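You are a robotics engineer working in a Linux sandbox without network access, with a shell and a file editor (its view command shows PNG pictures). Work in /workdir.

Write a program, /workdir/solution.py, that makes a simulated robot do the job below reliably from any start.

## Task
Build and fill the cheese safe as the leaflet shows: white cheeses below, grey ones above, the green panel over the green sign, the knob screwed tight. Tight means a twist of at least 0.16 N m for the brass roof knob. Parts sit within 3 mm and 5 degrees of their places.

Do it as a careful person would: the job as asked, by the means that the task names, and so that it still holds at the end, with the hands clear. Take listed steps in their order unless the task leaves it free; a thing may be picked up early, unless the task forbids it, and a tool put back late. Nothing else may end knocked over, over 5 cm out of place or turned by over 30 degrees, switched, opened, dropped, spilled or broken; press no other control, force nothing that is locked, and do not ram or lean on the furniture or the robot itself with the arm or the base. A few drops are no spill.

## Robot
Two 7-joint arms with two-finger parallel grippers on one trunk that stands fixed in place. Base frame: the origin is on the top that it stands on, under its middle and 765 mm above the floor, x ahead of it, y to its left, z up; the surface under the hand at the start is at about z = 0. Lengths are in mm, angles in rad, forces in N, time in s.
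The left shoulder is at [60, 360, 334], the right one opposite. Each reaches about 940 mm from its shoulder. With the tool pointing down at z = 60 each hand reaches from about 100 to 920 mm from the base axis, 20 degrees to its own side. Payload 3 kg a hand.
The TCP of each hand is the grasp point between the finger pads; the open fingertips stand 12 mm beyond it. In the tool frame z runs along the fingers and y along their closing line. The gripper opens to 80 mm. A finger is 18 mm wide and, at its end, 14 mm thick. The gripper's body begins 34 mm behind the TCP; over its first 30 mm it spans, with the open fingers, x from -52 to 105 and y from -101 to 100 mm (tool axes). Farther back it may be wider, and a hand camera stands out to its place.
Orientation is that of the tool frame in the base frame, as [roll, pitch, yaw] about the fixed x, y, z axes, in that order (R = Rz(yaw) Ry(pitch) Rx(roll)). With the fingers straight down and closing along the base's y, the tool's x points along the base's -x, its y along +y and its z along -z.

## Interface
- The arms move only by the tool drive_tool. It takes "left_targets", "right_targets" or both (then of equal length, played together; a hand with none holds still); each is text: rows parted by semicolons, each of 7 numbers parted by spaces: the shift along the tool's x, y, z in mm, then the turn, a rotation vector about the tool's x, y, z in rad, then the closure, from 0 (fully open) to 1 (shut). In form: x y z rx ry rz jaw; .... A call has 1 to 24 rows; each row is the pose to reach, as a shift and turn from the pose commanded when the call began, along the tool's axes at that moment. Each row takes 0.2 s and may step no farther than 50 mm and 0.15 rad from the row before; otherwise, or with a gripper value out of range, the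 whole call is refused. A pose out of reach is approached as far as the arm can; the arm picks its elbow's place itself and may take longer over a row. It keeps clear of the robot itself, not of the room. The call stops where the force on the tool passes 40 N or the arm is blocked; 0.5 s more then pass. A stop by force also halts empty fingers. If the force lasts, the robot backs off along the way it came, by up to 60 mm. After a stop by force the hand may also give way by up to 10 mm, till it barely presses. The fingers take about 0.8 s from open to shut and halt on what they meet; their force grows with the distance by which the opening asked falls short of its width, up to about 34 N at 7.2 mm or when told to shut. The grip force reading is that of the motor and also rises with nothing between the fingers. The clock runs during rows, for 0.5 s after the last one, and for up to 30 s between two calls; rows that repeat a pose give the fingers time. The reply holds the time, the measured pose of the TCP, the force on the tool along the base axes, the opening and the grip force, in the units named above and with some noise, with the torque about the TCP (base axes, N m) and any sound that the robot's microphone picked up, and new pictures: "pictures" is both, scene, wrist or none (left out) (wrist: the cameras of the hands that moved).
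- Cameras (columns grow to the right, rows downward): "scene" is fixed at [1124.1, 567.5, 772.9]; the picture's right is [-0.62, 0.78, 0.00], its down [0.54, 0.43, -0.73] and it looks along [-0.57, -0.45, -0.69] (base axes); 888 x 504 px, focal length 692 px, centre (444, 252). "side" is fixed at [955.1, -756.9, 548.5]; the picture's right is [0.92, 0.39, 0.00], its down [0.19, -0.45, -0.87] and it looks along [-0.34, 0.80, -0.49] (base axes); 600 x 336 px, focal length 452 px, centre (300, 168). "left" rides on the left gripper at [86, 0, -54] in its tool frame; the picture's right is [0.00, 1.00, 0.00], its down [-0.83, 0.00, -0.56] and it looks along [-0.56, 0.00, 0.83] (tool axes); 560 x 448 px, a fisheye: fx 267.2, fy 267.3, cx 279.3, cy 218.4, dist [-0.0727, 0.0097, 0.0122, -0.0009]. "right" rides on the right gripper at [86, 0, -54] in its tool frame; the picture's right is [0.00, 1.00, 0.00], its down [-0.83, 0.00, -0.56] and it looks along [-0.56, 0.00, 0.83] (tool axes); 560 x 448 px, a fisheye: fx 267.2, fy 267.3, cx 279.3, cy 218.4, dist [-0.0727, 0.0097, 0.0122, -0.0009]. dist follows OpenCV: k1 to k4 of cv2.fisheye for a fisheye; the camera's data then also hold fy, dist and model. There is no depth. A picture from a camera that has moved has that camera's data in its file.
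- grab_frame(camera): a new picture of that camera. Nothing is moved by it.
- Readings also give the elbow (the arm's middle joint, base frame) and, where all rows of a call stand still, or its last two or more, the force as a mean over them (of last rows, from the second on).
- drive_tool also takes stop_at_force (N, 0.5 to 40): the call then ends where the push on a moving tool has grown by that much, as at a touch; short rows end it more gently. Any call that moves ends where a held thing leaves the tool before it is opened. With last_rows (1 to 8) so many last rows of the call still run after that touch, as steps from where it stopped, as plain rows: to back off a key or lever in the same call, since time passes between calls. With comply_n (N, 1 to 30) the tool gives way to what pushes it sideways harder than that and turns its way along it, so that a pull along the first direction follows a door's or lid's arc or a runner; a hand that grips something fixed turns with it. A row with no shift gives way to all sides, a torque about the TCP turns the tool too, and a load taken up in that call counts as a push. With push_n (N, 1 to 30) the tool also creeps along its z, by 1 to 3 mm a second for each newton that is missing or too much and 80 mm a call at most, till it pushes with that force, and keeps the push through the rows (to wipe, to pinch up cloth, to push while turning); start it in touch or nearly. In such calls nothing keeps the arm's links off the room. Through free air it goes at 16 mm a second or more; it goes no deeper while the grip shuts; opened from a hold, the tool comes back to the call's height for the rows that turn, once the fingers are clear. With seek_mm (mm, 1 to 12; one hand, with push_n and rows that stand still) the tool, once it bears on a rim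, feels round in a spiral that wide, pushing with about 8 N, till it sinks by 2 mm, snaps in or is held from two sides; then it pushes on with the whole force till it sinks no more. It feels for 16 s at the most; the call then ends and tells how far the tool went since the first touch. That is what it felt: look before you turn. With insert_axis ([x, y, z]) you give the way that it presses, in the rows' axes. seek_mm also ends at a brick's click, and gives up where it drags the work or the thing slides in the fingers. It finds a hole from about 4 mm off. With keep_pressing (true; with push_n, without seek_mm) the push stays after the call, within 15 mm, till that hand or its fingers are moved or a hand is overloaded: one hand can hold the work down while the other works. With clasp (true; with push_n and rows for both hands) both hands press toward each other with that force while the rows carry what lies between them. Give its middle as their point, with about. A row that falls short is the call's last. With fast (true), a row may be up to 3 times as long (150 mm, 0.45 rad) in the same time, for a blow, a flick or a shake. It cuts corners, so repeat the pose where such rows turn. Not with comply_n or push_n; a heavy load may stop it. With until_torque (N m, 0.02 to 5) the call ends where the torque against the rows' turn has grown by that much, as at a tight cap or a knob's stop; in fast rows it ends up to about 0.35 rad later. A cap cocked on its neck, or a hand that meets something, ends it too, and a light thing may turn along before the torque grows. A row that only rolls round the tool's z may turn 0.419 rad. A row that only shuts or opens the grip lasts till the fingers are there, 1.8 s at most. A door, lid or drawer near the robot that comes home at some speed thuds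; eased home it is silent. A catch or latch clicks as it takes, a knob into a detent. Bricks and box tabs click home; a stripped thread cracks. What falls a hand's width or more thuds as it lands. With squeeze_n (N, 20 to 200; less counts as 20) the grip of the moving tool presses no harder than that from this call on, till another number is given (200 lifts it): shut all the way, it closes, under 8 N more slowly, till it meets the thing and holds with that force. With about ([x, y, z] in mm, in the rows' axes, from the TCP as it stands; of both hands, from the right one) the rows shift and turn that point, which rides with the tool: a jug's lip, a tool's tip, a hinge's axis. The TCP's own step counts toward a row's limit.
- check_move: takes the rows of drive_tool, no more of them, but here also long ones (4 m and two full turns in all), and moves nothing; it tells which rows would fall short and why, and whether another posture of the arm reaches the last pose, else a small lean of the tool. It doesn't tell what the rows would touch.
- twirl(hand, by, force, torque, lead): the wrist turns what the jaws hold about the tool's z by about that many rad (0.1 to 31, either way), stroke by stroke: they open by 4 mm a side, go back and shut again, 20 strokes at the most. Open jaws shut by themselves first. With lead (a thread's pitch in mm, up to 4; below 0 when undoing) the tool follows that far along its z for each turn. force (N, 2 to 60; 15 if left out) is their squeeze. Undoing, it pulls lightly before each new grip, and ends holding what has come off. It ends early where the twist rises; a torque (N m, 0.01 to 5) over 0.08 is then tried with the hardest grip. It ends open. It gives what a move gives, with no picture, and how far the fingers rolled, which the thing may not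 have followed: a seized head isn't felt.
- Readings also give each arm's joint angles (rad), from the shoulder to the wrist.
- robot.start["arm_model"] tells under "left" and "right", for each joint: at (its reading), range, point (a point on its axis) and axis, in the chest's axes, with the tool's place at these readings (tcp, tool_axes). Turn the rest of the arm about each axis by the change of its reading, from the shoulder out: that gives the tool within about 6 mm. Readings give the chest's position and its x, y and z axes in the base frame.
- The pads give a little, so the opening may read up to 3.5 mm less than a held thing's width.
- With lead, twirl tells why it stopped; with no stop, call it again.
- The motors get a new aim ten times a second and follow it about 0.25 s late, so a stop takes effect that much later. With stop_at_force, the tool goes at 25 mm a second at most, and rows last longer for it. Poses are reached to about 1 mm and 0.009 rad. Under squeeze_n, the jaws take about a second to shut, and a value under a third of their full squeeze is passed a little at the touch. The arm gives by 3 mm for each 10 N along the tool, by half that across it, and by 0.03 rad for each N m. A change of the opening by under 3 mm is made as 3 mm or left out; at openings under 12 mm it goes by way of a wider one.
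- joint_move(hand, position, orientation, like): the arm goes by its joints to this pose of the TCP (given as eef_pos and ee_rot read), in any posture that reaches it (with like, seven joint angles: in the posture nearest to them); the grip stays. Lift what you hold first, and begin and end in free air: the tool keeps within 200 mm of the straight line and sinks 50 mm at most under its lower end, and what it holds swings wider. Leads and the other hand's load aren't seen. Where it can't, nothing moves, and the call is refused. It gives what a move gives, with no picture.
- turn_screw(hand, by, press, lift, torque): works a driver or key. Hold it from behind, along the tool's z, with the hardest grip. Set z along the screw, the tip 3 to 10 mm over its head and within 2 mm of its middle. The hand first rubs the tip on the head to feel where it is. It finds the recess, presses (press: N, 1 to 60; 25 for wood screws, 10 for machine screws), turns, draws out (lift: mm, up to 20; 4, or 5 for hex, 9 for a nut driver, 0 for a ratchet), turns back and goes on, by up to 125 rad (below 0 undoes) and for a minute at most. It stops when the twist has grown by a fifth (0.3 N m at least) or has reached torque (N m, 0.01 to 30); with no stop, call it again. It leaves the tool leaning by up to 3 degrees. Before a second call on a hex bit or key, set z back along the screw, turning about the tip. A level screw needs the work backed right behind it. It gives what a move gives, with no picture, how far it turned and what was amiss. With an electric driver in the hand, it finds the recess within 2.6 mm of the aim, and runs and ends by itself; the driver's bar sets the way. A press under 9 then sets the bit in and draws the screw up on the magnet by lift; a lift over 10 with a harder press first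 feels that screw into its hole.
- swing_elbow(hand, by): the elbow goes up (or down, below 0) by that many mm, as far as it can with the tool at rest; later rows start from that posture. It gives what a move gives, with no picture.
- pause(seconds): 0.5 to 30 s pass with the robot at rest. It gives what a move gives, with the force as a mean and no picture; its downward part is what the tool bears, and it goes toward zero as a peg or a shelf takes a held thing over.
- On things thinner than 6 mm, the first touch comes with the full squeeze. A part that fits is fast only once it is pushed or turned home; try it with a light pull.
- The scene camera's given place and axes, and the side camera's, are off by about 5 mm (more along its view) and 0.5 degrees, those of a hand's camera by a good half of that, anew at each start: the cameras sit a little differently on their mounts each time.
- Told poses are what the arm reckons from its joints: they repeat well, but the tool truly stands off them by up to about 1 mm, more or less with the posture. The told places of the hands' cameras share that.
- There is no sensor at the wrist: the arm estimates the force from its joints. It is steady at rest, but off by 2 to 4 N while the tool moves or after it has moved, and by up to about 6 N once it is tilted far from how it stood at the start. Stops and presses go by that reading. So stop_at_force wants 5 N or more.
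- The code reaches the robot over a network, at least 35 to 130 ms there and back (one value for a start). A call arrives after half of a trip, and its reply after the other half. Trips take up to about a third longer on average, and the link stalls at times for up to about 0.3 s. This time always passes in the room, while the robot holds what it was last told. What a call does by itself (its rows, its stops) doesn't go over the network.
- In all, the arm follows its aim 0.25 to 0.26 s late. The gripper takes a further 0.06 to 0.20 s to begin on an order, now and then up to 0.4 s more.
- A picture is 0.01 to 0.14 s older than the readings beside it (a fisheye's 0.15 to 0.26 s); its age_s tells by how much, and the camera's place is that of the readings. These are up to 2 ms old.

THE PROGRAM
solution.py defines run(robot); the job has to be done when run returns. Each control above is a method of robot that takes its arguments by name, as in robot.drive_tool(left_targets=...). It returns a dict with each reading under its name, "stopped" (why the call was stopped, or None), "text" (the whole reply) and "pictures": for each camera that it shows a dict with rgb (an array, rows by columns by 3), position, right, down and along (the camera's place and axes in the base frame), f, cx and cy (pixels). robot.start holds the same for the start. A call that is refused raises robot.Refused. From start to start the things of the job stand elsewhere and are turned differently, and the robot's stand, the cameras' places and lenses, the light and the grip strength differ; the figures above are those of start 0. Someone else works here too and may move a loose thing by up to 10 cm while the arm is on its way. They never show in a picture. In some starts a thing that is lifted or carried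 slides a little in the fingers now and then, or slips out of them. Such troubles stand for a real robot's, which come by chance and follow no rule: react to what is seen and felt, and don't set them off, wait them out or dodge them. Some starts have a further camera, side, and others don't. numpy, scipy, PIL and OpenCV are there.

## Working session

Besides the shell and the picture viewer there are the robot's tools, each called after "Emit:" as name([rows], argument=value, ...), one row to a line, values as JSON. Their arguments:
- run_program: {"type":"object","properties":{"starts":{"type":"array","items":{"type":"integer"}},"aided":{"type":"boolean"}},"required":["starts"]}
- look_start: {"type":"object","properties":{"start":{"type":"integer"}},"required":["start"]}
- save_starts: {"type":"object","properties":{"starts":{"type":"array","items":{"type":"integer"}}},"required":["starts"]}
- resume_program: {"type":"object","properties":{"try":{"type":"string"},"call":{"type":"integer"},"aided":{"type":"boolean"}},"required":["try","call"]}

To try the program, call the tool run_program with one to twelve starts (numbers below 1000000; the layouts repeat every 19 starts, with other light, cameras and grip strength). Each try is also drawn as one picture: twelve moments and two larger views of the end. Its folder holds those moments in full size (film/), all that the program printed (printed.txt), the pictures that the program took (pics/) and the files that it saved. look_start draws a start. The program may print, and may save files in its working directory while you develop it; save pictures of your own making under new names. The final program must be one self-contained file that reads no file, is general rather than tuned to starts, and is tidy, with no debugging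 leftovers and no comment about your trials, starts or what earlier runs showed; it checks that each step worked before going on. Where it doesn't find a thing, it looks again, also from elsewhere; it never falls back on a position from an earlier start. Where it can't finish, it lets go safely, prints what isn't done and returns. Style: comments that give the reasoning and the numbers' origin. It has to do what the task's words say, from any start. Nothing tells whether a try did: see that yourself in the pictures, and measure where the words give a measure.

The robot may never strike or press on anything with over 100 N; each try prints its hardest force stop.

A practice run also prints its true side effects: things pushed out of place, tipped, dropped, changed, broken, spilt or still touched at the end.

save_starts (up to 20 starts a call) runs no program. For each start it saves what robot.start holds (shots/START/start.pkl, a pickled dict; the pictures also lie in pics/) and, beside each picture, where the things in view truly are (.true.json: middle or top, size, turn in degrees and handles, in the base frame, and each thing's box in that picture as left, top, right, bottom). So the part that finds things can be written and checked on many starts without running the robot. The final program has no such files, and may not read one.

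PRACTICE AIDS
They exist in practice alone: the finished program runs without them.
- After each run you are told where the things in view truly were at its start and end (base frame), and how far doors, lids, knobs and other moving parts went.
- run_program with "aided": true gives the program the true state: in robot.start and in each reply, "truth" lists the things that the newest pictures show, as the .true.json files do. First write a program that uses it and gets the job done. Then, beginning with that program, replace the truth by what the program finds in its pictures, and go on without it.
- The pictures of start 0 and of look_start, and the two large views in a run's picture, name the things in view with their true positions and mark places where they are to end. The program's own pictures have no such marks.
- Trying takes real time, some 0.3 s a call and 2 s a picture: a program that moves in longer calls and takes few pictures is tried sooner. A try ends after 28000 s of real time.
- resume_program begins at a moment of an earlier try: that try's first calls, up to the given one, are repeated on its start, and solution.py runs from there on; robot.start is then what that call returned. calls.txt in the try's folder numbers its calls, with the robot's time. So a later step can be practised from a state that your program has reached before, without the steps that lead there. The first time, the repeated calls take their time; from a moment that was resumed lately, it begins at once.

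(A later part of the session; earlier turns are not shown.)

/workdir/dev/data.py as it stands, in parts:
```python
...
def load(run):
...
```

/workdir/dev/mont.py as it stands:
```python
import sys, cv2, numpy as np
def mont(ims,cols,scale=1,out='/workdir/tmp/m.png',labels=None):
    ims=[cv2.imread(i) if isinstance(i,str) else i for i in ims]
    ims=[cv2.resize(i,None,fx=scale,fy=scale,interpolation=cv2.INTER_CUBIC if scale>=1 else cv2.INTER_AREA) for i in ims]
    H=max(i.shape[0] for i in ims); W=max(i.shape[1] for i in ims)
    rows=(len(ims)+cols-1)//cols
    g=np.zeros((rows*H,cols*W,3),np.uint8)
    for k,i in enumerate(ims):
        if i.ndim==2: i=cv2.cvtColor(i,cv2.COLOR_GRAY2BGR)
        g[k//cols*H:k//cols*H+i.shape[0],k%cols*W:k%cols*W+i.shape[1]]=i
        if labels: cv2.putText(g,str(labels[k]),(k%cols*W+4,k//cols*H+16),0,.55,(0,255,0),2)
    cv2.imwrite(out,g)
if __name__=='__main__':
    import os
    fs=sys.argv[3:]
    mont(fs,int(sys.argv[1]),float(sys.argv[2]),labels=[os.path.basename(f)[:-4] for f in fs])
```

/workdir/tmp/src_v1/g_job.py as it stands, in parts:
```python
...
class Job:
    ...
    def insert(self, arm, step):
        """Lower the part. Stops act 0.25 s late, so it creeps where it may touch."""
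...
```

Emit:
run_program(starts=[63,64,65,67,68,71,72,78,85,89,93,107])

```text
start 63: the program ran to its end; ended at 968 s after 358 calls; force stops 0; side effects: none; picture: runs/050_start63/film.png
truly, at the start (base frame, mm): cheese safe base middle [526.0, -6.0, 14.0], turned 82.0 degrees; goat cheese dish middle [646.0, -251.0, 26.0], turned -1.0 degrees; cheese safe shelf middle [603.0, -387.0, 48.0], turned 89.0 degrees; white goat cheese middle [679.0, 206.0, 19.0], turned -92.0 degrees; white goat cheese middle [473.0, 201.0, 19.0], turned 86.0 degrees; ash goat cheese middle [533.0, 189.0, 19.0], turned -154.0 degrees; ash goat cheese middle [358.0, 205.0, 19.0], turned 169.0 degrees; grooved corner post middle [637.0, 250.0, 66.0], turned 86.0 degrees; grooved corner post middle [557.0, 255.0, 66.0], turned 86.0 degrees; grooved corner post middle [477.0, 261.0, 66.0], turned 86.0 degrees; grooved corner post middle [398.0, 266.0, 66.0], turned 86.0 degrees; plain gauze panel middle [404.0, 370.0, 55.0], turned 86.0 degrees; plain gauze panel middle [484.0, 364.0, 55.0], turned 86.0 degrees; plain gauze panel middle [644.0, 354.0, 55.0], turned 86.0 degrees; green gauze panel middle [564.0, 359.0, 55.0], turned 86.0 degrees; cheese safe roof middle [434.0, -403.0, 36.0], turned -11.0 degrees
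truly, at the end (base frame, mm): cheese safe base middle [526.0, -6.0, 14.0], turned 82.0 degrees; goat cheese dish middle [526.0, -6.0, 41.0], turned 82.0 degrees; cheese safe shelf middle [526.0, -6.0, 63.0], turned 82.0 degrees; white goat cheese middle [522.0, -35.0, 42.0], turned -161.0 degrees; white goat cheese middle [531.0, 24.0, 42.0], turned -146.0 degrees; ash goat cheese middle [521.0, -35.0, 85.0], turned 48.0 degrees; ash goat cheese middle [530.0, 24.0, 85.0], turned 146.0 degrees; grooved corner post middle [467.0, 74.0, 66.0], turned 82.0 degrees; grooved corner post middle [605.0, 53.0, 66.0], turned 82.0 degrees; grooved corner post middle [585.0, -85.0, 66.0], turned 81.0 degrees; grooved corner post middle [447.0, -65.0, 66.0], turned 81.0 degrees; plain gauze panel middle [515.0, -75.0, 75.0], turned -9.0 degrees; plain gauze panel middle [457.0, 5.0, 75.0], turned 81.0 degrees; plain gauze panel middle [537.0, 64.0, 75.0], turned -9.0 degrees; green gauze panel middle [595.0, -16.0, 75.0], turned 81.0 degrees; cheese safe roof middle [526.0, -5.0, 144.0], turned -9.0 degrees
shelf: the shelf is not where it was; looking again.
The cheese safe is built and filled, and its knob is tight.

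start 64: the program ran to its end; ended at 942 s after 353 calls; force stops 0; side effects: none; picture: runs/050_start64/film.png
truly, at the start (base frame, mm): cheese safe base middle [539.0, -11.0, 14.0], turned 87.0 degrees; goat cheese dish middle [696.0, -203.0, 26.0], turned 168.0 degrees; cheese safe shelf middle [653.0, -337.0, 48.0], turned 89.0 degrees; white goat cheese middle [676.0, 242.0, 19.0], turned 88.0 degrees; white goat cheese middle [516.0, 248.0, 19.0], turned 88.0 degrees; ash goat cheese middle [596.0, 245.0, 19.0], turned 88.0 degrees; ash goat cheese middle [384.0, 388.0, 16.0], turned -128.0 degrees; grooved corner post middle [678.0, 302.0, 66.0], turned 88.0 degrees; grooved corner post middle [598.0, 305.0, 66.0], turned 88.0 degrees; grooved corner post middle [518.0, 308.0, 66.0], turned 88.0 degrees; grooved corner post middle [439.0, 311.0, 66.0], turned 88.0 degrees; plain gauze panel middle [442.0, 415.0, 55.0], turned 88.0 degrees; plain gauze panel middle [522.0, 412.0, 55.0], turned 88.0 degrees; plain gauze panel middle [682.0, 406.0, 55.0], turned 88.0 degrees; green gauze panel middle [602.0, 409.0, 55.0], turned 88.0 degrees; cheese safe roof middle [433.0, -341.0, 34.0], turned 98.0 degrees
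truly, at the end (base frame, mm): cheese safe base middle [539.0, -11.0, 14.0], turned 87.0 degrees; goat cheese dish middle [539.0, -11.0, 41.0], turned -93.0 degrees; cheese safe shelf middle [539.0, -11.0, 63.0], turned 87.0 degrees; white goat cheese middle [537.0, -40.0, 42.0], turned 55.0 degrees; white goat cheese middle [540.0, 19.0, 42.0], turned -95.0 degrees; ash goat cheese middle [539.0, -42.0, 85.0], turned 85.0 degrees; ash goat cheese middle [541.0, 19.0, 85.0], turned 3.0 degrees; grooved corner post middle [473.0, 63.0, 66.0], turned 87.0 degrees; grooved corner post middle [613.0, 55.0, 66.0], turned 87.0 degrees; grooved corner post middle [605.0, -85.0, 66.0], turned 87.0 degrees; grooved corner post middle [465.0, -78.0, 66.0], turned 87.0 degrees; plain gauze panel middle [534.0, -81.0, 75.0], turned -4.0 degrees; plain gauze panel middle [469.0, -7.0, 75.0], turned 87.0 degrees; plain gauze panel middle [543.0, 59.0, 75.0], turned -4.0 degrees; green gauze panel middle [609.0, -16.0, 75.0], turned 87.0 degrees; cheese safe roof middle [539.0, -11.0, 144.0], turned 176.0 degrees
The cheese safe is built and filled, and its knob is tight.

start 65: the program ran to its end; ended at 964 s after 356 calls; force stops 0; side effects: none; picture: runs/050_start65/film.png
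truly, at the start (base frame, mm): cheese safe base middle [538.0, 50.0, 14.0], turned 95.0 degrees; goat cheese dish middle [648.0, -192.0, 26.0], turned -13.0 degrees; cheese safe shelf middle [653.0, -337.0, 48.0], turned 89.0 degrees; white goat cheese middle [699.0, 238.0, 19.0], turned -131.0 degrees; white goat cheese middle [524.0, 248.0, 19.0], turned 89.0 degrees; ash goat cheese middle [604.0, 246.0, 19.0], turned 89.0 degrees; ash goat cheese middle [340.0, 319.0, 11.0], turned -173.0 degrees; grooved corner post middle [685.0, 304.0, 66.0], turned 89.0 degrees; grooved corner post middle [605.0, 306.0, 66.0], turned 89.0 degrees; grooved corner post middle [525.0, 308.0, 66.0], turned 89.0 degrees; grooved corner post middle [445.0, 309.0, 66.0], turned 89.0 degrees; plain gauze panel middle [447.0, 413.0, 55.0], turned 89.0 degrees; plain gauze panel middle [527.0, 412.0, 55.0], turned 89.0 degrees; plain gauze panel middle [687.0, 408.0, 55.0], turned 89.0 degrees; green gauze panel middle [607.0, 410.0, 55.0], turned 89.0 degrees; cheese safe roof middle [484.0, -300.0, 36.0], turned 89.0 degrees
truly, at the end (base frame, mm): cheese safe base middle [538.0, 50.0, 14.0], turned 95.0 degrees; goat cheese dish middle [538.0, 50.0, 41.0], turned 95.0 degrees; cheese safe shelf middle [538.0, 50.0, 63.0], turned 95.0 degrees; white goat cheese middle [540.0, 20.0, 42.0], turned -171.0 degrees; white goat cheese middle [534.0, 80.0, 42.0], turned -85.0 degrees; ash goat cheese middle [542.0, 21.0, 85.0], turned 80.0 degrees; ash goat cheese middle [536.0, 81.0, 85.0], turned 177.0 degrees; grooved corner post middle [461.0, 113.0, 66.0], turned 95.0 degrees; grooved corner post middle [614.0, -14.0, 66.0], turned 95.0 degrees; grooved corner post middle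 [601.0, 126.0, 66.0], turned 95.0 degrees; grooved corner post middle [474.0, -26.0, 66.0], turned 95.0 degrees; plain gauze panel middle [544.0, -20.0, 75.0], turned 5.0 degrees; plain gauze panel middle [468.0, 44.0, 75.0], turned 95.0 degrees; plain gauze panel middle [532.0, 120.0, 75.0], turned 5.0 degrees; green gauze panel middle [608.0, 55.0, 75.0], turned 95.0 degrees; cheese safe roof middle [538.0, 50.0, 144.0], turned 96.0 degrees
The cheese safe is built and filled, and its knob is tight.

start 67: the program ran to its end; ended at 957 s after 363 calls; force stops 0; side effects: none; picture: runs/050_start67/film.png
truly, at the start (base frame, mm): cheese safe base middle [501.0, 11.0, 14.0], turned 79.0 degrees; goat cheese dish middle [680.0, -201.0, 26.0], turned 89.0 degrees; cheese safe shelf middle [660.0, -341.0, 48.0], turned 89.0 degrees; white goat cheese middle [705.0, 250.0, 19.0], turned 57.0 degrees; white goat cheese middle [524.0, 248.0, 19.0], turned 89.0 degrees; ash goat cheese middle [587.0, 249.0, 19.0], turned -169.0 degrees; ash goat cheese middle [279.0, 353.0, 11.0], turned -168.0 degrees; grooved corner post middle [685.0, 304.0, 66.0], turned 89.0 degrees; grooved corner post middle [605.0, 306.0, 66.0], turned 89.0 degrees; grooved corner post middle [525.0, 308.0, 66.0], turned 89.0 degrees; grooved corner post middle [445.0, 309.0, 66.0], turned 89.0 degrees; plain gauze panel middle [447.0, 413.0, 55.0], turned 89.0 degrees; plain gauze panel middle [527.0, 412.0, 55.0], turned 89.0 degrees; plain gauze panel middle [687.0, 408.0, 55.0], turned 89.0 degrees; green gauze panel middle [607.0, 410.0, 55.0], turned 89.0 degrees; cheese safe roof middle [427.0, -316.0, 36.0], turned -30.0 degrees
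truly, at the end (base frame, mm): cheese safe base middle [501.0, 11.0, 14.0], turned 79.0 degrees; goat cheese dish middle [501.0, 11.0, 41.0], turned 78.0 degrees; cheese safe shelf middle [502.0, 11.0, 63.0], turned 79.0 degrees; white goat cheese middle [496.0, -18.0, 42.0], turned 0.0 degrees; white goat cheese middle [508.0, 40.0, 42.0], turned -88.0 degrees; ash goat cheese middle [495.0, -18.0, 85.0], turned 179.0 degrees; ash goat cheese middle [508.0, 40.0, 85.0], turned -150.0 degrees; grooved corner post middle [447.0, 94.0, 66.0], turned 79.0 degrees; grooved corner post middle [556.0, -72.0, 66.0], turned 78.0 degrees; grooved corner post middle [584.0, 66.0, 66.0], turned 79.0 degrees; grooved corner post middle [419.0, -44.0, 66.0], turned 79.0 degrees; plain gauze panel middle [488.0, -58.0, 75.0], turned -11.0 degrees; plain gauze panel middle [433.0, 24.0, 75.0], turned 79.0 degrees; plain gauze panel middle [515.0, 80.0, 75.0], turned -11.0 degrees; green gauze panel middle [570.0, -3.0, 75.0], turned 79.0 degrees; cheese safe roof middle [502.0, 11.0, 144.0], turned -11.0 degrees
The cheese safe is built and filled, and its knob is tight.

start 68: the program ran to its end; ended at 963 s after 362 calls; force stops 0; side effects: none; picture: runs/050_start68/film.png
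truly, at the start (base frame, mm): cheese safe base middle [553.0, 27.0, 14.0], turned 81.0 degrees; goat cheese dish middle [674.0, -198.0, 26.0], turned 89.0 degrees; cheese safe shelf middle [653.0, -337.0, 48.0], turned 89.0 degrees; white goat cheese middle [704.0, 241.0, 19.0], turned 42.0 degrees; white goat cheese middle [524.0, 248.0, 19.0], turned 89.0 degrees; ash goat cheese middle [604.0, 246.0, 19.0], turned 89.0 degrees; ash goat cheese middle [407.0, 234.0, 19.0], turned -133.0 degrees; grooved corner post middle [685.0, 304.0, 66.0], turned 89.0 degrees; grooved corner post middle [605.0, 306.0, 66.0], turned 89.0 degrees; grooved corner post middle [525.0, 308.0, 66.0], turned 89.0 degrees; grooved corner post middle [445.0, 310.0, 66.0], turned 89.0 degrees; plain gauze panel middle [447.0, 413.0, 55.0], turned 89.0 degrees; plain gauze panel middle [527.0, 412.0, 55.0], turned 89.0 degrees; plain gauze panel middle [687.0, 408.0, 55.0], turned 89.0 degrees; green gauze panel middle [607.0, 410.0, 55.0], turned 89.0 degrees; cheese safe roof middle [465.0, -333.0, 35.0], turned -85.0 degrees
truly, at the end (base frame, mm): cheese safe base middle [553.0, 27.0, 14.0], turned 81.0 degrees; goat cheese dish middle [554.0, 27.0, 41.0], turned 81.0 degrees; cheese safe shelf middle [553.0, 28.0, 63.0], turned 81.0 degrees; white goat cheese middle [549.0, -3.0, 42.0], turned -12.0 degrees; white goat cheese middle [558.0, 56.0, 42.0], turned -101.0 degrees; ash goat cheese middle [558.0, 56.0, 85.0], turned -130.0 degrees; ash goat cheese middle [548.0, -2.0, 85.0], turned -172.0 degrees; grooved corner post middle [495.0, 108.0, 66.0], turned 80.0 degrees; grooved corner post middle [633.0, 85.0, 66.0], turned 80.0 degrees; grooved corner post middle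 [611.0, -53.0, 66.0], turned 80.0 degrees; grooved corner post middle [473.0, -30.0, 66.0], turned 81.0 degrees; plain gauze panel middle [541.0, -42.0, 75.0], turned -9.0 degrees; plain gauze panel middle [484.0, 39.0, 75.0], turned 80.0 degrees; plain gauze panel middle [564.0, 96.0, 75.0], turned -10.0 degrees; green gauze panel middle [622.0, 15.0, 75.0], turned 80.0 degrees; cheese safe roof middle [553.0, 27.0, 144.0], turned -100.0 degrees
The cheese safe is built and filled, and its knob is tight.

start 71: the program ran to its end; ended at 1404 s after 512 calls; force stops 0; side effects: none; picture: runs/050_start71/film.png
truly, at the start (base frame, mm): cheese safe base middle [502.0, -43.0, 14.0], turned 103.0 degrees; goat cheese dish middle [574.0, -248.0, 26.0], turned 89.0 degrees; cheese safe shelf middle [553.0, -387.0, 48.0], turned 89.0 degrees; white goat cheese middle [614.0, 194.0, 19.0], turned 59.0 degrees; white goat cheese middle [436.0, 191.0, 19.0], turned -81.0 degrees; ash goat cheese middle [629.0, 392.0, 19.0], turned 176.0 degrees; ash goat cheese middle [327.0, 159.0, 17.0], turned -87.0 degrees; grooved corner post middle [585.0, 254.0, 66.0], turned 89.0 degrees; grooved corner post middle [505.0, 256.0, 66.0], turned 89.0 degrees; grooved corner post middle [425.0, 258.0, 66.0], turned 89.0 degrees; grooved corner post middle [345.0, 259.0, 66.0], turned 89.0 degrees; plain gauze panel middle [347.0, 363.0, 55.0], turned 89.0 degrees; plain gauze panel middle [427.0, 362.0, 55.0], turned 89.0 degrees; plain gauze panel middle [587.0, 358.0, 55.0], turned 89.0 degrees; green gauze panel middle [507.0, 360.0, 55.0], turned 89.0 degrees; cheese safe roof middle [308.0, -389.0, 34.0], turned 5.0 degrees
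truly, at the end (base frame, mm): cheese safe base middle [502.0, -43.0, 14.0], turned 103.0 degrees; goat cheese dish middle [502.0, -43.0, 41.0], turned 103.0 degrees; cheese safe shelf middle [502.0, -43.0, 63.0], turned 103.0 degrees; white goat cheese middle [495.0, -14.0, 42.0], turned 99.0 degrees; white goat cheese middle [509.0, -72.0, 42.0], turned -83.0 degrees; ash goat cheese middle [496.0, -14.0, 85.0], turned 108.0 degrees; ash goat cheese middle [509.0, -74.0, 85.0], turned -59.0 degrees; grooved corner post middle [555.0, 41.0, 66.0], turned 102.0 degrees; grooved corner post middle [585.0, -96.0, 66.0], turned 102.0 degrees; grooved corner post middle [449.0, -127.0, 66.0], turned -77.0 degrees; grooved corner post middle [418.0, 10.0, 66.0], turned 103.0 degrees; plain gauze panel middle [516.0, -112.0, 75.0], turned -167.0 degrees; plain gauze panel middle [433.0, -58.0, 75.0], turned 102.0 degrees; plain gauze panel middle [487.0, 25.0, 75.0], turned 12.0 degrees; green gauze panel middle [570.0, -28.0, 75.0], turned 102.0 degrees; cheese safe roof middle [501.0, -44.0, 144.0], turned 12.0 degrees
white cheese: the white cheese slipped out of the fingers; looking again.
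post: the post slipped out of the fingers; looking again.
post: no post can be reached; looking again.
post: no post can be reached; looking again.
The cheese safe is built and filled, and its knob is tight.

start 72: the program ran to its end; ended at 996 s after 372 calls; force stops 0; side effects: none; picture: runs/050_start72/film.png
truly, at the start (base frame, mm): cheese safe base middle [494.0, 70.0, 14.0], turned 99.0 degrees; goat cheese dish middle [730.0, -195.0, 24.0], turned -89.0 degrees; cheese safe shelf middle [653.0, -337.0, 48.0], turned 89.0 degrees; white goat cheese middle [684.0, 244.0, 19.0], turned 89.0 degrees; white goat cheese middle [524.0, 248.0, 19.0], turned 89.0 degrees; ash goat cheese middle [604.0, 246.0, 19.0], turned 89.0 degrees; ash goat cheese middle [267.0, 379.0, 11.0], turned -106.0 degrees; grooved corner post middle [685.0, 304.0, 66.0], turned 89.0 degrees; grooved corner post middle [605.0, 306.0, 66.0], turned 89.0 degrees; grooved corner post middle [525.0, 308.0, 66.0], turned 89.0 degrees; grooved corner post middle [445.0, 309.0, 66.0], turned 89.0 degrees; plain gauze panel middle [447.0, 413.0, 55.0], turned 89.0 degrees; plain gauze panel middle [527.0, 412.0, 55.0], turned 89.0 degrees; plain gauze panel middle [687.0, 408.0, 55.0], turned 89.0 degrees; green gauze panel middle [607.0, 410.0, 55.0], turned 89.0 degrees; cheese safe roof middle [478.0, -243.0, 36.0], turned -87.0 degrees
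truly, at the end (base frame, mm): cheese safe base middle [494.0, 70.0, 14.0], turned 99.0 degrees; goat cheese dish middle [494.0, 71.0, 41.0], turned -81.0 degrees; cheese safe shelf middle [494.0, 70.0, 63.0], turned 99.0 degrees; white goat cheese middle [499.0, 41.0, 42.0], turned 53.0 degrees; white goat cheese middle [490.0, 100.0, 42.0], turned -67.0 degrees; ash goat cheese middle [498.0, 41.0, 85.0], turned 83.0 degrees; ash goat cheese middle [490.0, 100.0, 85.0], turned -53.0 degrees; grooved corner post middle [414.0, 129.0, 66.0], turned 99.0 degrees; grooved corner post middle [552.0, 150.0, 66.0], turned 99.0 degrees; grooved corner post middle [574.0, 11.0, 66.0], turned 99.0 degrees; grooved corner post middle [435.0, -10.0, 66.0], turned 9.0 degrees; plain gauze panel middle [504.0, 1.0, 75.0], turned 9.0 degrees; plain gauze panel middle [424.0, 59.0, 75.0], turned 99.0 degrees; plain gauze panel middle [483.0, 139.0, 75.0], turned 9.0 degrees; green gauze panel middle [563.0, 80.0, 75.0], turned 98.0 degrees; cheese safe roof middle [493.0, 69.0, 144.0], turned -81.0 degrees
shelf: the shelf is not where it was; looking again.
The cheese safe is built and filled, and its knob is tight.

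start 78: the program ran to its end; ended at 994 s after 374 calls; force stops 0; side effects: none; picture: runs/050_start78/film.png
truly, at the start (base frame, mm): cheese safe base middle [517.0, 66.0, 14.0], turned 95.0 degrees; goat cheese dish middle [674.0, -198.0, 26.0], turned 89.0 degrees; cheese safe shelf middle [653.0, -337.0, 48.0], turned 89.0 degrees; white goat cheese middle [684.0, 245.0, 19.0], turned 89.0 degrees; white goat cheese middle [524.0, 248.0, 19.0], turned 89.0 degrees; ash goat cheese middle [604.0, 246.0, 19.0], turned 89.0 degrees; ash goat cheese middle [354.0, 313.0, 11.0], turned -162.0 degrees; grooved corner post middle [685.0, 304.0, 66.0], turned 89.0 degrees; grooved corner post middle [605.0, 306.0, 66.0], turned 89.0 degrees; grooved corner post middle [525.0, 308.0, 66.0], turned 89.0 degrees; grooved corner post middle [445.0, 310.0, 66.0], turned 89.0 degrees; plain gauze panel middle [447.0, 413.0, 55.0], turned 89.0 degrees; plain gauze panel middle [527.0, 412.0, 55.0], turned 89.0 degrees; plain gauze panel middle [687.0, 408.0, 55.0], turned 89.0 degrees; green gauze panel middle [607.0, 410.0, 55.0], turned 89.0 degrees; cheese safe roof middle [436.0, -278.0, 36.0], turned 84.0 degrees
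truly, at the end (base frame, mm): cheese safe base middle [517.0, 66.0, 14.0], turned 95.0 degrees; goat cheese dish middle [518.0, 67.0, 41.0], turned 95.0 degrees; cheese safe shelf middle [517.0, 66.0, 63.0], turned 95.0 degrees; white goat cheese middle [521.0, 37.0, 42.0], turned 60.0 degrees; white goat cheese middle [515.0, 96.0, 42.0], turned -86.0 degrees; ash goat cheese middle [520.0, 37.0, 85.0], turned 77.0 degrees; ash goat cheese middle [514.0, 96.0, 85.0], turned 113.0 degrees; grooved corner post middle [454.0, -10.0, 66.0], turned 95.0 degrees; grooved corner post middle [441.0, 129.0, 66.0], turned 95.0 degrees; grooved corner post middle [581.0, 143.0, 66.0], turned 95.0 degrees; grooved corner post middle [594.0, 3.0, 66.0], turned 95.0 degrees; plain gauze panel middle [523.0, -3.0, 75.0], turned 5.0 degrees; plain gauze panel middle [448.0, 60.0, 75.0], turned 95.0 degrees; plain gauze panel middle [512.0, 136.0, 75.0], turned 5.0 degrees; green gauze panel middle [587.0, 73.0, 75.0], turned 95.0 degrees; cheese safe roof middle [517.0, 66.0, 144.0], turned 94.0 degrees
The cheese safe is built and filled, and its knob is tight.

start 85: the program ran to its end; ended at 1192 s after 443 calls; force stops 0; side effects: none; picture: runs/050_start85/film.png
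truly, at the start (base frame, mm): cheese safe base middle [517.0, -12.0, 14.0], turned 87.0 degrees; goat cheese dish middle [624.0, -198.0, 26.0], turned 89.0 degrees; cheese safe shelf middle [603.0, -337.0, 48.0], turned 89.0 degrees; white goat cheese middle [612.0, 241.0, 19.0], turned 82.0 degrees; white goat cheese middle [474.0, 248.0, 19.0], turned 89.0 degrees; ash goat cheese middle [554.0, 246.0, 19.0], turned 89.0 degrees; ash goat cheese middle [353.0, 207.0, 17.0], turned 153.0 degrees; grooved corner post middle [635.0, 304.0, 66.0], turned 89.0 degrees; grooved corner post middle [555.0, 306.0, 66.0], turned 89.0 degrees; grooved corner post middle [475.0, 308.0, 66.0], turned 89.0 degrees; grooved corner post middle [395.0, 310.0, 66.0], turned 89.0 degrees; plain gauze panel middle [397.0, 413.0, 55.0], turned 89.0 degrees; plain gauze panel middle [477.0, 412.0, 55.0], turned 89.0 degrees; plain gauze panel middle [637.0, 408.0, 55.0], turned 89.0 degrees; green gauze panel middle [557.0, 410.0, 55.0], turned 89.0 degrees; cheese safe roof middle [337.0, -330.0, 33.0], turned -156.0 degrees
truly, at the end (base frame, mm): cheese safe base middle [517.0, -12.0, 14.0], turned 87.0 degrees; goat cheese dish middle [517.0, -12.0, 41.0], turned 87.0 degrees; cheese safe shelf middle [516.0, -12.0, 63.0], turned 87.0 degrees; white goat cheese middle [516.0, -42.0, 42.0], turned 35.0 degrees; white goat cheese middle [519.0, 18.0, 42.0], turned -94.0 degrees; ash goat cheese middle [518.0, 19.0, 85.0], turned -94.0 degrees; ash goat cheese middle [515.0, -41.0, 85.0], turned 45.0 degrees; grooved corner post middle [590.0, 55.0, 66.0], turned -3.0 degrees; grooved corner post middle [444.0, -78.0, 66.0], turned 177.0 degrees; grooved corner post middle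 [583.0, -85.0, 66.0], turned 87.0 degrees; grooved corner post middle [450.0, 61.0, 66.0], turned 87.0 degrees; plain gauze panel middle [513.0, -82.0, 75.0], turned 177.0 degrees; plain gauze panel middle [447.0, -9.0, 75.0], turned 87.0 degrees; plain gauze panel middle [520.0, 58.0, 75.0], turned -3.0 degrees; green gauze panel middle [587.0, -16.0, 75.0], turned 87.0 degrees; cheese safe roof middle [517.0, -12.0, 144.0], turned -94.0 degrees
post: the post slipped out of the fingers; looking again.
plain panel: the plain panel slipped out of the fingers; looking again.
The cheese safe is built and filled, and its knob is tight.

start 89: the program ran to its end; ended at 1095 s after 421 calls; force stops 0; side effects: none; picture: runs/050_start89/film.png
truly, at the start (base frame, mm): cheese safe base middle [587.0, 67.0, 14.0], turned 75.0 degrees; goat cheese dish middle [674.0, -198.0, 26.0], turned 89.0 degrees; cheese safe shelf middle [653.0, -337.0, 48.0], turned 89.0 degrees; white goat cheese middle [684.0, 245.0, 19.0], turned 89.0 degrees; white goat cheese middle [511.0, 250.0, 19.0], turned 143.0 degrees; ash goat cheese middle [604.0, 246.0, 19.0], turned 89.0 degrees; ash goat cheese middle [333.0, 313.0, 11.0], turned 33.0 degrees; grooved corner post middle [685.0, 304.0, 66.0], turned 89.0 degrees; grooved corner post middle [605.0, 306.0, 66.0], turned 89.0 degrees; grooved corner post middle [525.0, 308.0, 66.0], turned 89.0 degrees; grooved corner post middle [445.0, 310.0, 66.0], turned 89.0 degrees; plain gauze panel middle [447.0, 413.0, 55.0], turned 89.0 degrees; plain gauze panel middle [527.0, 412.0, 55.0], turned 89.0 degrees; plain gauze panel middle [687.0, 408.0, 55.0], turned 89.0 degrees; green gauze panel middle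 [607.0, 410.0, 55.0], turned 89.0 degrees; cheese safe roof middle [428.0, -306.0, 36.0], turned -102.0 degrees
truly, at the end (base frame, mm): cheese safe base middle [587.0, 67.0, 14.0], turned 75.0 degrees; goat cheese dish middle [587.0, 68.0, 41.0], turned 75.0 degrees; cheese safe shelf middle [587.0, 67.0, 63.0], turned 75.0 degrees; white goat cheese middle [580.0, 38.0, 42.0], turned 44.0 degrees; white goat cheese middle [595.0, 96.0, 42.0], turned -52.0 degrees; ash goat cheese middle [595.0, 97.0, 85.0], turned -46.0 degrees; ash goat cheese middle [580.0, 40.0, 85.0], turned 4.0 degrees; grooved corner post middle [672.0, 117.0, 66.0], turned 75.0 degrees; grooved corner post middle [637.0, -18.0, 66.0], turned 75.0 degrees; grooved corner post middle [501.0, 17.0, 66.0], turned 75.0 degrees; grooved corner post middle [537.0, 153.0, 66.0], turned 75.0 degrees; plain gauze panel middle [569.0, -1.0, 75.0], turned -15.0 degrees; plain gauze panel middle [519.0, 86.0, 75.0], turned 75.0 degrees; plain gauze panel middle [605.0, 135.0, 75.0], turned -15.0 degrees; green gauze panel middle [655.0, 49.0, 75.0], turned -105.0 degrees; cheese safe roof middle [587.0, 67.0, 144.0], turned -105.0 degrees
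plain panel: the plain panel slipped out of the fingers; looking again.
green panel: the green panel slipped out of the fingers; looking again.
The cheese safe is built and filled, and its knob is tight.

start 93: the program ran to its end; ended at 974 s after 371 calls; force stops 0; side effects: none; picture: runs/050_start93/film.png
truly, at the start (base frame, mm): cheese safe base middle [531.0, 28.0, 14.0], turned 114.0 degrees; goat cheese dish middle [647.0, -179.0, 26.0], turned 6.0 degrees; cheese safe shelf middle [608.0, -305.0, 48.0], turned 0.0 degrees; white goat cheese middle [684.0, 245.0, 19.0], turned 89.0 degrees; white goat cheese middle [524.0, 248.0, 19.0], turned 89.0 degrees; ash goat cheese middle [583.0, 247.0, 19.0], turned -14.0 degrees; ash goat cheese middle [350.0, 391.0, 11.0], turned -100.0 degrees; grooved corner post middle [685.0, 304.0, 66.0], turned 89.0 degrees; grooved corner post middle [605.0, 306.0, 66.0], turned 89.0 degrees; grooved corner post middle [525.0, 308.0, 66.0], turned 89.0 degrees; grooved corner post middle [445.0, 310.0, 66.0], turned 89.0 degrees; plain gauze panel middle [447.0, 413.0, 55.0], turned 89.0 degrees; plain gauze panel middle [527.0, 412.0, 55.0], turned 89.0 degrees; plain gauze panel middle [687.0, 408.0, 55.0], turned 89.0 degrees; green gauze panel middle [607.0, 410.0, 55.0], turned 89.0 degrees; cheese safe roof middle [404.0, -345.0, 34.0], turned -88.0 degrees
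truly, at the end (base frame, mm): cheese safe base middle [531.0, 28.0, 14.0], turned 114.0 degrees; goat cheese dish middle [531.0, 28.0, 41.0], turned 114.0 degrees; cheese safe shelf middle [531.0, 28.0, 63.0], turned 114.0 degrees; white goat cheese middle [543.0, 1.0, 42.0], turned 68.0 degrees; white goat cheese middle [518.0, 56.0, 42.0], turned 143.0 degrees; ash goat cheese middle [543.0, 1.0, 85.0], turned -21.0 degrees; ash goat cheese middle [518.0, 56.0, 85.0], turned -151.0 degrees; grooved corner post middle [495.0, -65.0, 66.0], turned 24.0 degrees; grooved corner post middle [566.0, 121.0, 66.0], turned 114.0 degrees; grooved corner post middle [438.0, 63.0, 66.0], turned 24.0 degrees; grooved corner post middle [623.0, -7.0, 66.0], turned 114.0 degrees; plain gauze panel middle [558.0, -36.0, 75.0], turned 24.0 degrees; plain gauze panel middle [467.0, -1.0, 75.0], turned 114.0 degrees; plain gauze panel middle [502.0, 92.0, 75.0], turned 24.0 degrees; green gauze panel middle [594.0, 56.0, 75.0], turned 114.0 degrees; cheese safe roof middle [530.0, 27.0, 144.0], turned -66.0 degrees
The cheese safe is built and filled, and its knob is tight.

start 107: the program ran to its end; ended at 991 s after 378 calls; force stops 0; side effects: none; picture: runs/050_start107/film.png
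truly, at the start (base frame, mm): cheese safe base middle [506.0, 34.0, 14.0], turned 75.0 degrees; goat cheese dish middle [685.0, -214.0, 26.0], turned 173.0 degrees; cheese safe shelf middle [653.0, -337.0, 48.0], turned 89.0 degrees; white goat cheese middle [684.0, 244.0, 19.0], turned 89.0 degrees; white goat cheese middle [524.0, 248.0, 19.0], turned 89.0 degrees; ash goat cheese middle [604.0, 246.0, 19.0], turned 89.0 degrees; ash goat cheese middle [490.0, 418.0, 19.0], turned 87.0 degrees; grooved corner post middle [685.0, 304.0, 66.0], turned 89.0 degrees; grooved corner post middle [605.0, 306.0, 66.0], turned 89.0 degrees; grooved corner post middle [525.0, 308.0, 66.0], turned 89.0 degrees; grooved corner post middle [445.0, 309.0, 66.0], turned 89.0 degrees; plain gauze panel middle [447.0, 413.0, 55.0], turned 89.0 degrees; plain gauze panel middle [527.0, 412.0, 55.0], turned 89.0 degrees; plain gauze panel middle [687.0, 408.0, 55.0], turned 89.0 degrees; green gauze panel middle [607.0, 410.0, 55.0], turned 89.0 degrees; cheese safe roof middle [410.0, -320.0, 34.0], turned 143.0 degrees
truly, at the end (base frame, mm): cheese safe base middle [506.0, 34.0, 14.0], turned 75.0 degrees; goat cheese dish middle [506.0, 34.0, 41.0], turned -105.0 degrees; cheese safe shelf middle [506.0, 35.0, 63.0], turned 75.0 degrees; white goat cheese middle [498.0, 6.0, 42.0], turned 44.0 degrees; white goat cheese middle [514.0, 63.0, 42.0], turned -106.0 degrees; ash goat cheese middle [498.0, 6.0, 85.0], turned 74.0 degrees; ash goat cheese middle [513.0, 64.0, 85.0], turned -18.0 degrees; grooved corner post middle [456.0, 120.0, 66.0], turned 75.0 degrees; grooved corner post middle [555.0, -51.0, 66.0], turned 75.0 degrees; grooved corner post middle [591.0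, 84.0, 66.0], turned 75.0 degrees; grooved corner post middle [420.0, -15.0, 66.0], turned 75.0 degrees; plain gauze panel middle [524.0, 101.0, 75.0], turned -15.0 degrees; plain gauze panel middle [488.0, -34.0, 75.0], turned -15.0 degrees; plain gauze panel middle [438.0, 52.0, 75.0], turned 75.0 degrees; green gauze panel middle [573.0, 16.0, 75.0], turned 75.0 degrees; cheese safe roof middle [506.0, 34.0, 144.0], turned 165.0 degrees
The cheese safe is built and filled, and its knob is tight.
```

```bash
cd /workdir && cmp solution.py tmp/final_v7.py && echo same && ls runs | grep ^050 | tr '\n' ' ' && ls runs/050_start63 runs/050_start63/film && tail -3 runs/050_start63/printed.txt | cut -c1-300 && tail -8 runs/050_start63/calls.txt | cut -c1-260
```

```text
same
050_start107 050_start63 050_start64 050_start65 050_start67 050_start68 050_start71 050_start72 050_start78 050_start85 050_start89 050_start93 runs/050_start63:
calls.txt
film
film.png
pics
printed.txt
solution.py

runs/050_start63/film:
00_0s.png
01_36s.png
02_61s.png
03_121s.png
04_152s.png
05_218s.png
06_293s.png
07_405s.png
08_504s.png
09_691s.png
10_846s.png
11_968s.png
shelf: the shelf is not where it was; looking again.
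The cheese safe is built and filled, and its knob is tight.
351 792.8 s drive_tool
352 846.3 s twirl
353 909.1 s twirl
354 957.3 s twirl
355 958.3 s drive_tool
356 960.5 s drive_tool
357 963.1 s drive_tool
358 967.6 s drive_tool
```

View /workdir/runs/050_start71/film.png

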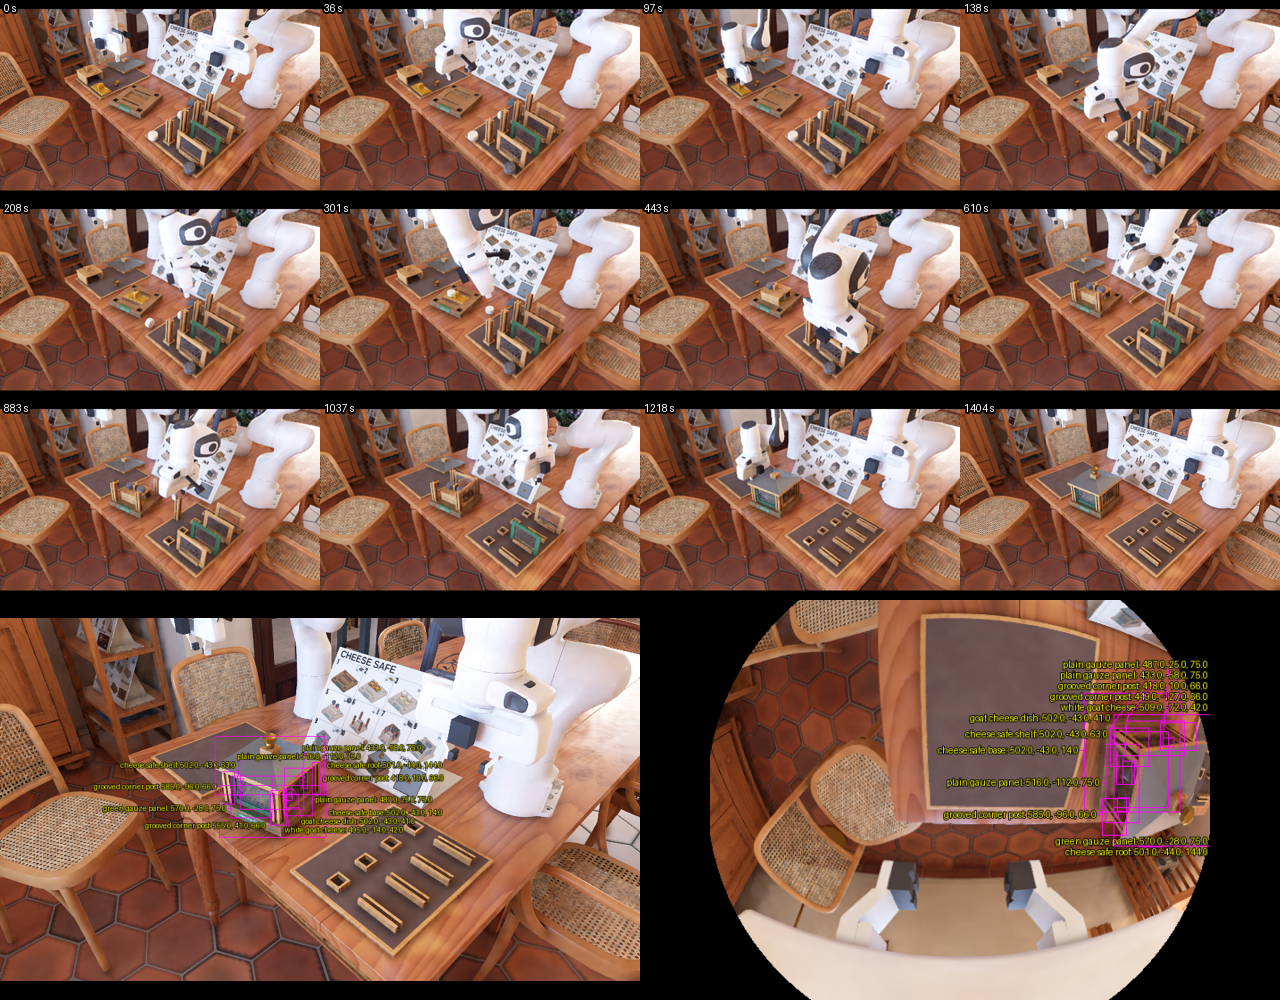

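```bash
cd /workdir && cat > dev/ends.py <<'E'
"""ends.py RUN: the safe in the last moment of every try of a run"""
import sys,glob,cv2,numpy as np
sys.path.insert(0,'/workdir/dev')
from mont import mont
ims=[];lab=[]
for d in sorted(glob.glob('/workdir/runs/%s_*'%sys.argv[1])):
    im=cv2.imread(sorted(glob.glob(d+'/film/*.png'))[-1]); h,w=im.shape[:2]
    ims.append(cv2.resize(im[int(.24*h):int(.84*h),int(.24*w):int(.62*w)],(320,286),interpolation=cv2.INTER_CUBIC)); lab.append(d.split('start')[-1])
mont(ims,4,labels=lab)
E
python dev/ends.py 050
cat > dev/measure.py <<'E'
"""true end places (x y of base, its turn; then dish shelf 4 cheeses 4 posts 4 panels roof) against the seats"""
import sys,numpy as np
seats=[[(0,0)]]*2+[[(-30,0),(30,0)]]*4+[[(x,y) for x in(-70,70) for y in(-70,70)]]*4+[[(70,0),(-70,0),(0,70)]]*3+[[(0,-70)],[(0,0)]]
names=['dish','shelf']+['cheese']*4+['post']*4+['panel']*3+['green','roof']
for l in open(sys.argv[1]):
    v=[float(x) for x in l.split()]; a=np.radians(v[3]); R=np.array([[np.cos(a),np.sin(a)],[-np.sin(a),np.cos(a)]])
    P=(np.reshape(v[4:],(-1,2))-v[1:3])@R.T
    e=[np.linalg.norm(np.array(s)-p,axis=1).min() for s,p in zip(seats,P)]
    print(int(v[0]),len(P),'worst %.1f mm (%s)'%(max(e),names[int(np.argmax(e))]))
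E
cat > tmp/ends050.txt <<'E'
63 526 -6 82 526 -6 526 -6 522 -35 531 24 521 -35 530 24 467 74 605 53 585 -85 447 -65 515 -75 457 5 537 64 595 -16 526 -5
64 539 -11 87 539 -11 539 -11 537 -40 540 19 539 -42 541 19 473 63 613 55 605 -85 465 -78 534 -81 469 -7 543 59 609 -16 539 -11
65 538 50 95 538 50 538 50 540 20 534 80 542 21 536 81 461 113 614 -14 601 126 474 -26 544 -20 468 44 532 120 608 55 538 50
67 501 11 79 501 11 502 11 496 -18 508 40 495 -18 508 40 447 94 556 -72 584 66 419 -44 488 -58 433 24 515 80 570 -3 502 11
68 553 27 81 554 27 553 28 549 -3 558 56 558 56 548 -2 495 108 633 85 611 -53 473 -30 541 -42 484 39 564 96 622 15 553 27
71 502 -43 103 502 -43 502 -43 495 -14 509 -72 496 -14 509 -74 555 41 585 -96 449 -127 418 10 516 -112 433 -58 487 25 570 -28 501 -44
72 494 70 99 494 71 494 70 499 41 490 100 498 41 490 100 414 129 552 150 574 11 435 -10 504 1 424 59 483 139 563 80 493 69
78 517 66 95 518 67 517 66 521 37 515 96 520 37 514 96 454 -10 441 129 581 143 594 3 523 -3 448 60 512 136 587 73 517 66
85 517 -12 87 517 -12 516 -12 516 -42 519 18 518 19 515 -41 590 55 444 -78 583 -85 450 61 513 -82 447 -9 520 58 587 -16 517 -12
89 587 67 75 587 68 587 67 580 38 595 96 595 97 580 40 672 117 637 -18 501 17 537 153 569 -1 519 86 605 135 655 49 587 67
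93 531 28 114 531 28 531 28 543 1 518 56 543 1 518 56 495 -65 566 121 438 63 623 -7 558 -36 467 -1 502 92 594 56 530 27
107 506 34 75 506 34 506 35 498 6 514 63 498 6 513 64 456 120 555 -51 591 84 420 -15 524 101 488 -34 438 52 573 16 506 34
E
python dev/measure.py tmp/ends050.txt; for d in runs/050_*; do echo $d $(grep -c twirl $d/calls.txt) $(grep twirl $d/calls.txt | awk '{printf "%s ",$2}'); done
```

```text
63 15 worst 1.4 mm (panel)
64 15 worst 1.9 mm (cheese)
65 15 worst 1.6 mm (cheese)
67 15 worst 1.6 mm (post)
68 15 worst 1.2 mm (post)
71 15 worst 1.9 mm (panel)
72 15 worst 1.4 mm (roof)
78 15 worst 1.6 mm (cheese)
85 15 worst 1.2 mm (cheese)
89 15 worst 2.1 mm (cheese)
93 15 worst 1.5 mm (panel)
107 15 worst 1.3 mm (cheese)
runs/050_start107 3 884.6 944.7 981.8
runs/050_start63 3 846.3 909.1 957.3
runs/050_start64 3 822.1 885.8 932.8
runs/050_start65 3 845.7 908.0 953.9
runs/050_start67 3 845.2 908.7 948.1
runs/050_start68 3 846.5 908.0 954.1
runs/050_start71 3 1284.8 1347.1 1393.6
runs/050_start72 3 877.7 940.2 986.2
runs/050_start78 3 874.1 937.1 984.2
runs/050_start85 3 1068.5 1132.1 1181.5
runs/050_start89 3 971.8 1035.9 1084.5
runs/050_start93 3 862.1 916.3 963.7
```

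View /workdir/tmp/m.png

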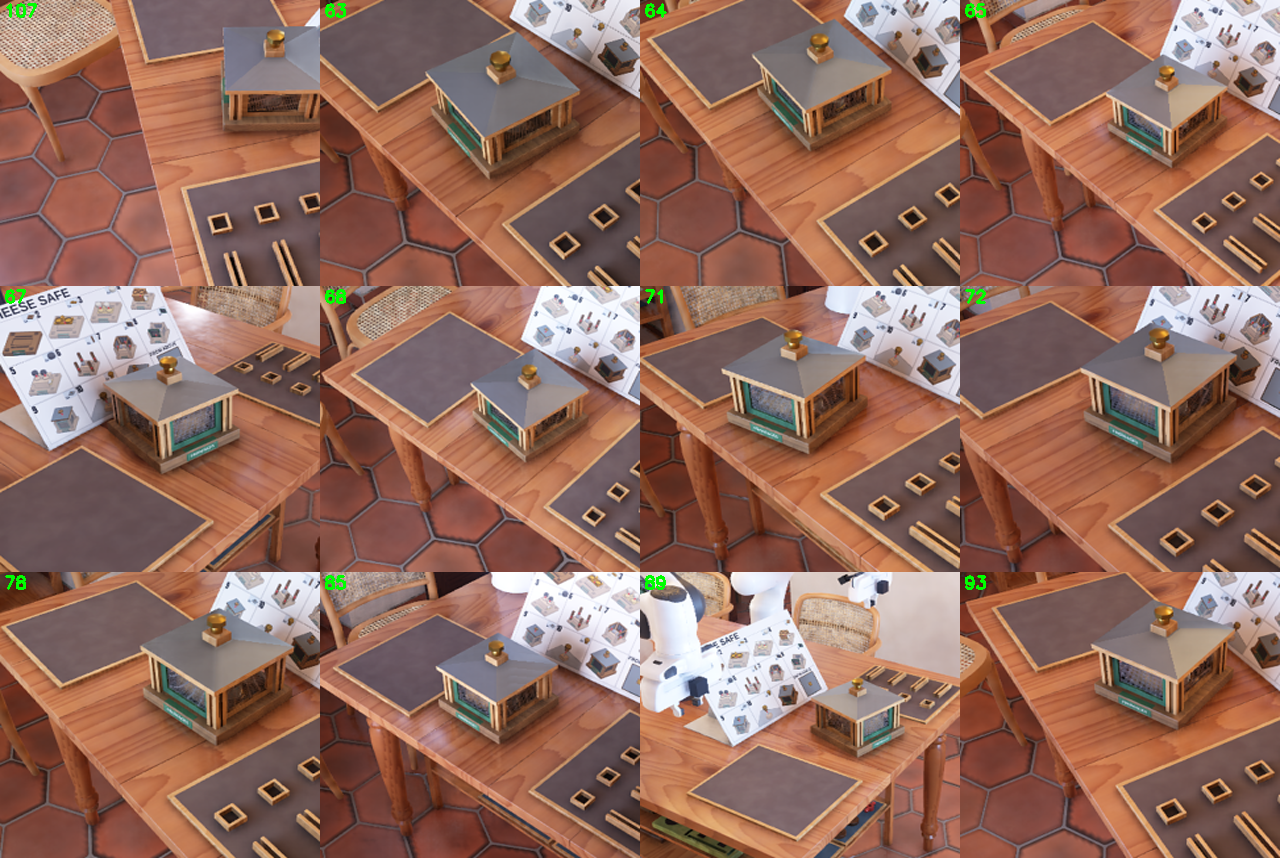

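```bash
cd /workdir && cat > tmp/t2.py <<'E'
import sys,glob,json,os,numpy as np
for run in ('050_start85','050_start89','050_start71'):
    fs=sorted(glob.glob(f'/workdir/runs/{run}/pics/*.json'),key=lambda f:int(os.path.basename(f).split('_')[0]))
    P=[(os.path.basename(f)[:-5],json.load(open(f))) for f in fs]
    if run.endswith('85'): print({k:(v if not isinstance(v,list) else np.round(v,2).tolist()) for k,v in P[20][1].items()})
    prev=0
    for k,(n,j) in enumerate(P):
        high=j['position'][2]>340 and 'right' in n
        if high and not prev and k>14: print(run,'survey at',n,'| before:',[(m,np.round(i['position']).astype(int).tolist()) for m,i in P[k-2:k]],'| left views',[m for m,_ in P[k+4:k+7]])
        prev=high
E
python tmp/t2.py
```

```text
{'position': [536.2, -195.9, 115.9], 'right': [0.02, 1.0, -0.0], 'down': [0.83, -0.02, 0.56], 'along': [0.56, -0.02, -0.83], 'f': 267.2, 'cx': 279.3, 'cy': 218.4, 'fy': 267.3, 'dist': [-0.07, 0.01, 0.01, -0.0], 'model': 'fisheye', 'age_s': 0.224}
050_start85 survey at 206_right | before: [('197_left', [558, 392, 155]), ('199_left', [558, 392, 179])] | left views ['216_left', '218_left', '222_left']
050_start85 survey at 375_right | before: [('366_left', [397, 345, 171]), ('368_left', [397, 344, 196])] | left views ['384_left', '386_left', '388_left']
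050_start89 survey at 344_right | before: [('337_left', [449, 500, 152]), ('339_left', [449, 500, 176])] | left views ['354_left', '356_left', '358_left']
050_start89 survey at 394_right | before: [('385_left', [610, 496, 150]), ('387_left', [610, 497, 175])] | left views ['403_left', '405_left', '407_left']
050_start71 survey at 090_right | before: [('080_left', [635, 275, 83]), ('082_left', [635, 274, 108])] | left views ['100_left', '103_left', '107_left']
050_start71 survey at 143_right | before: [('134_left', [404, 118, 142]), ('138_left', [403, 119, 166])] | left views ['152_left', '155_left', '157_left']
050_start71 survey at 289_right | before: [('280_left', [427, 343, 155]), ('282_left', [428, 343, 180])] | left views ['298_left', '300_left', '303_left']
050_start71 survey at 331_right | before: [('317_right', [438, -74, 178]), ('328_right', [438, -75, 199])] | left views ['340_left', '342_left', '346_right']
050_start71 survey at 346_right | before: [('340_left', [438, 427, 380]), ('342_left', [562, 218, 371])] | left views ['355_left', '357_left', '359_left']
```

```bash
cd /workdir && R=runs; python dev/mont.py 3 0.75 $R/050_start85/pics/368_left.png $R/050_start85/pics/384_left.png $R/050_start89/pics/354_left.png $R/050_start89/pics/403_left.png $R/050_start71/pics/303_left.png $R/050_start71/pics/359_left.png; for s in 85 89; do awk '{d=$2-p; p=$2; printf "%s:%.1f ", $1, d}' runs/050_start$s/calls.txt | tr ' ' '\n' | sed -n '325,345p' | tr '\n' ' '; echo; done
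```

```text
325:2.6 326:3.7 327:2.6 328:1.0 329:1.7 330:1.1 331:2.1 332:1.0 333:1.7 334:1.1 335:1.9 336:2.9 337:1.0 338:2.7 339:1.0 340:3.5 341:1.0 342:6.7 343:1.1 344:1.9 345:2.2 
325:1.0 326:5.4 327:0.8 328:2.1 329:1.1 330:3.8 331:1.8 332:3.8 333:1.0 334:1.9 335:2.2 336:1.7 337:1.0 338:1.3 339:1.9 340:1.1 341:2.6 342:3.7 343:1.5 344:2.5 345:1.0 
```

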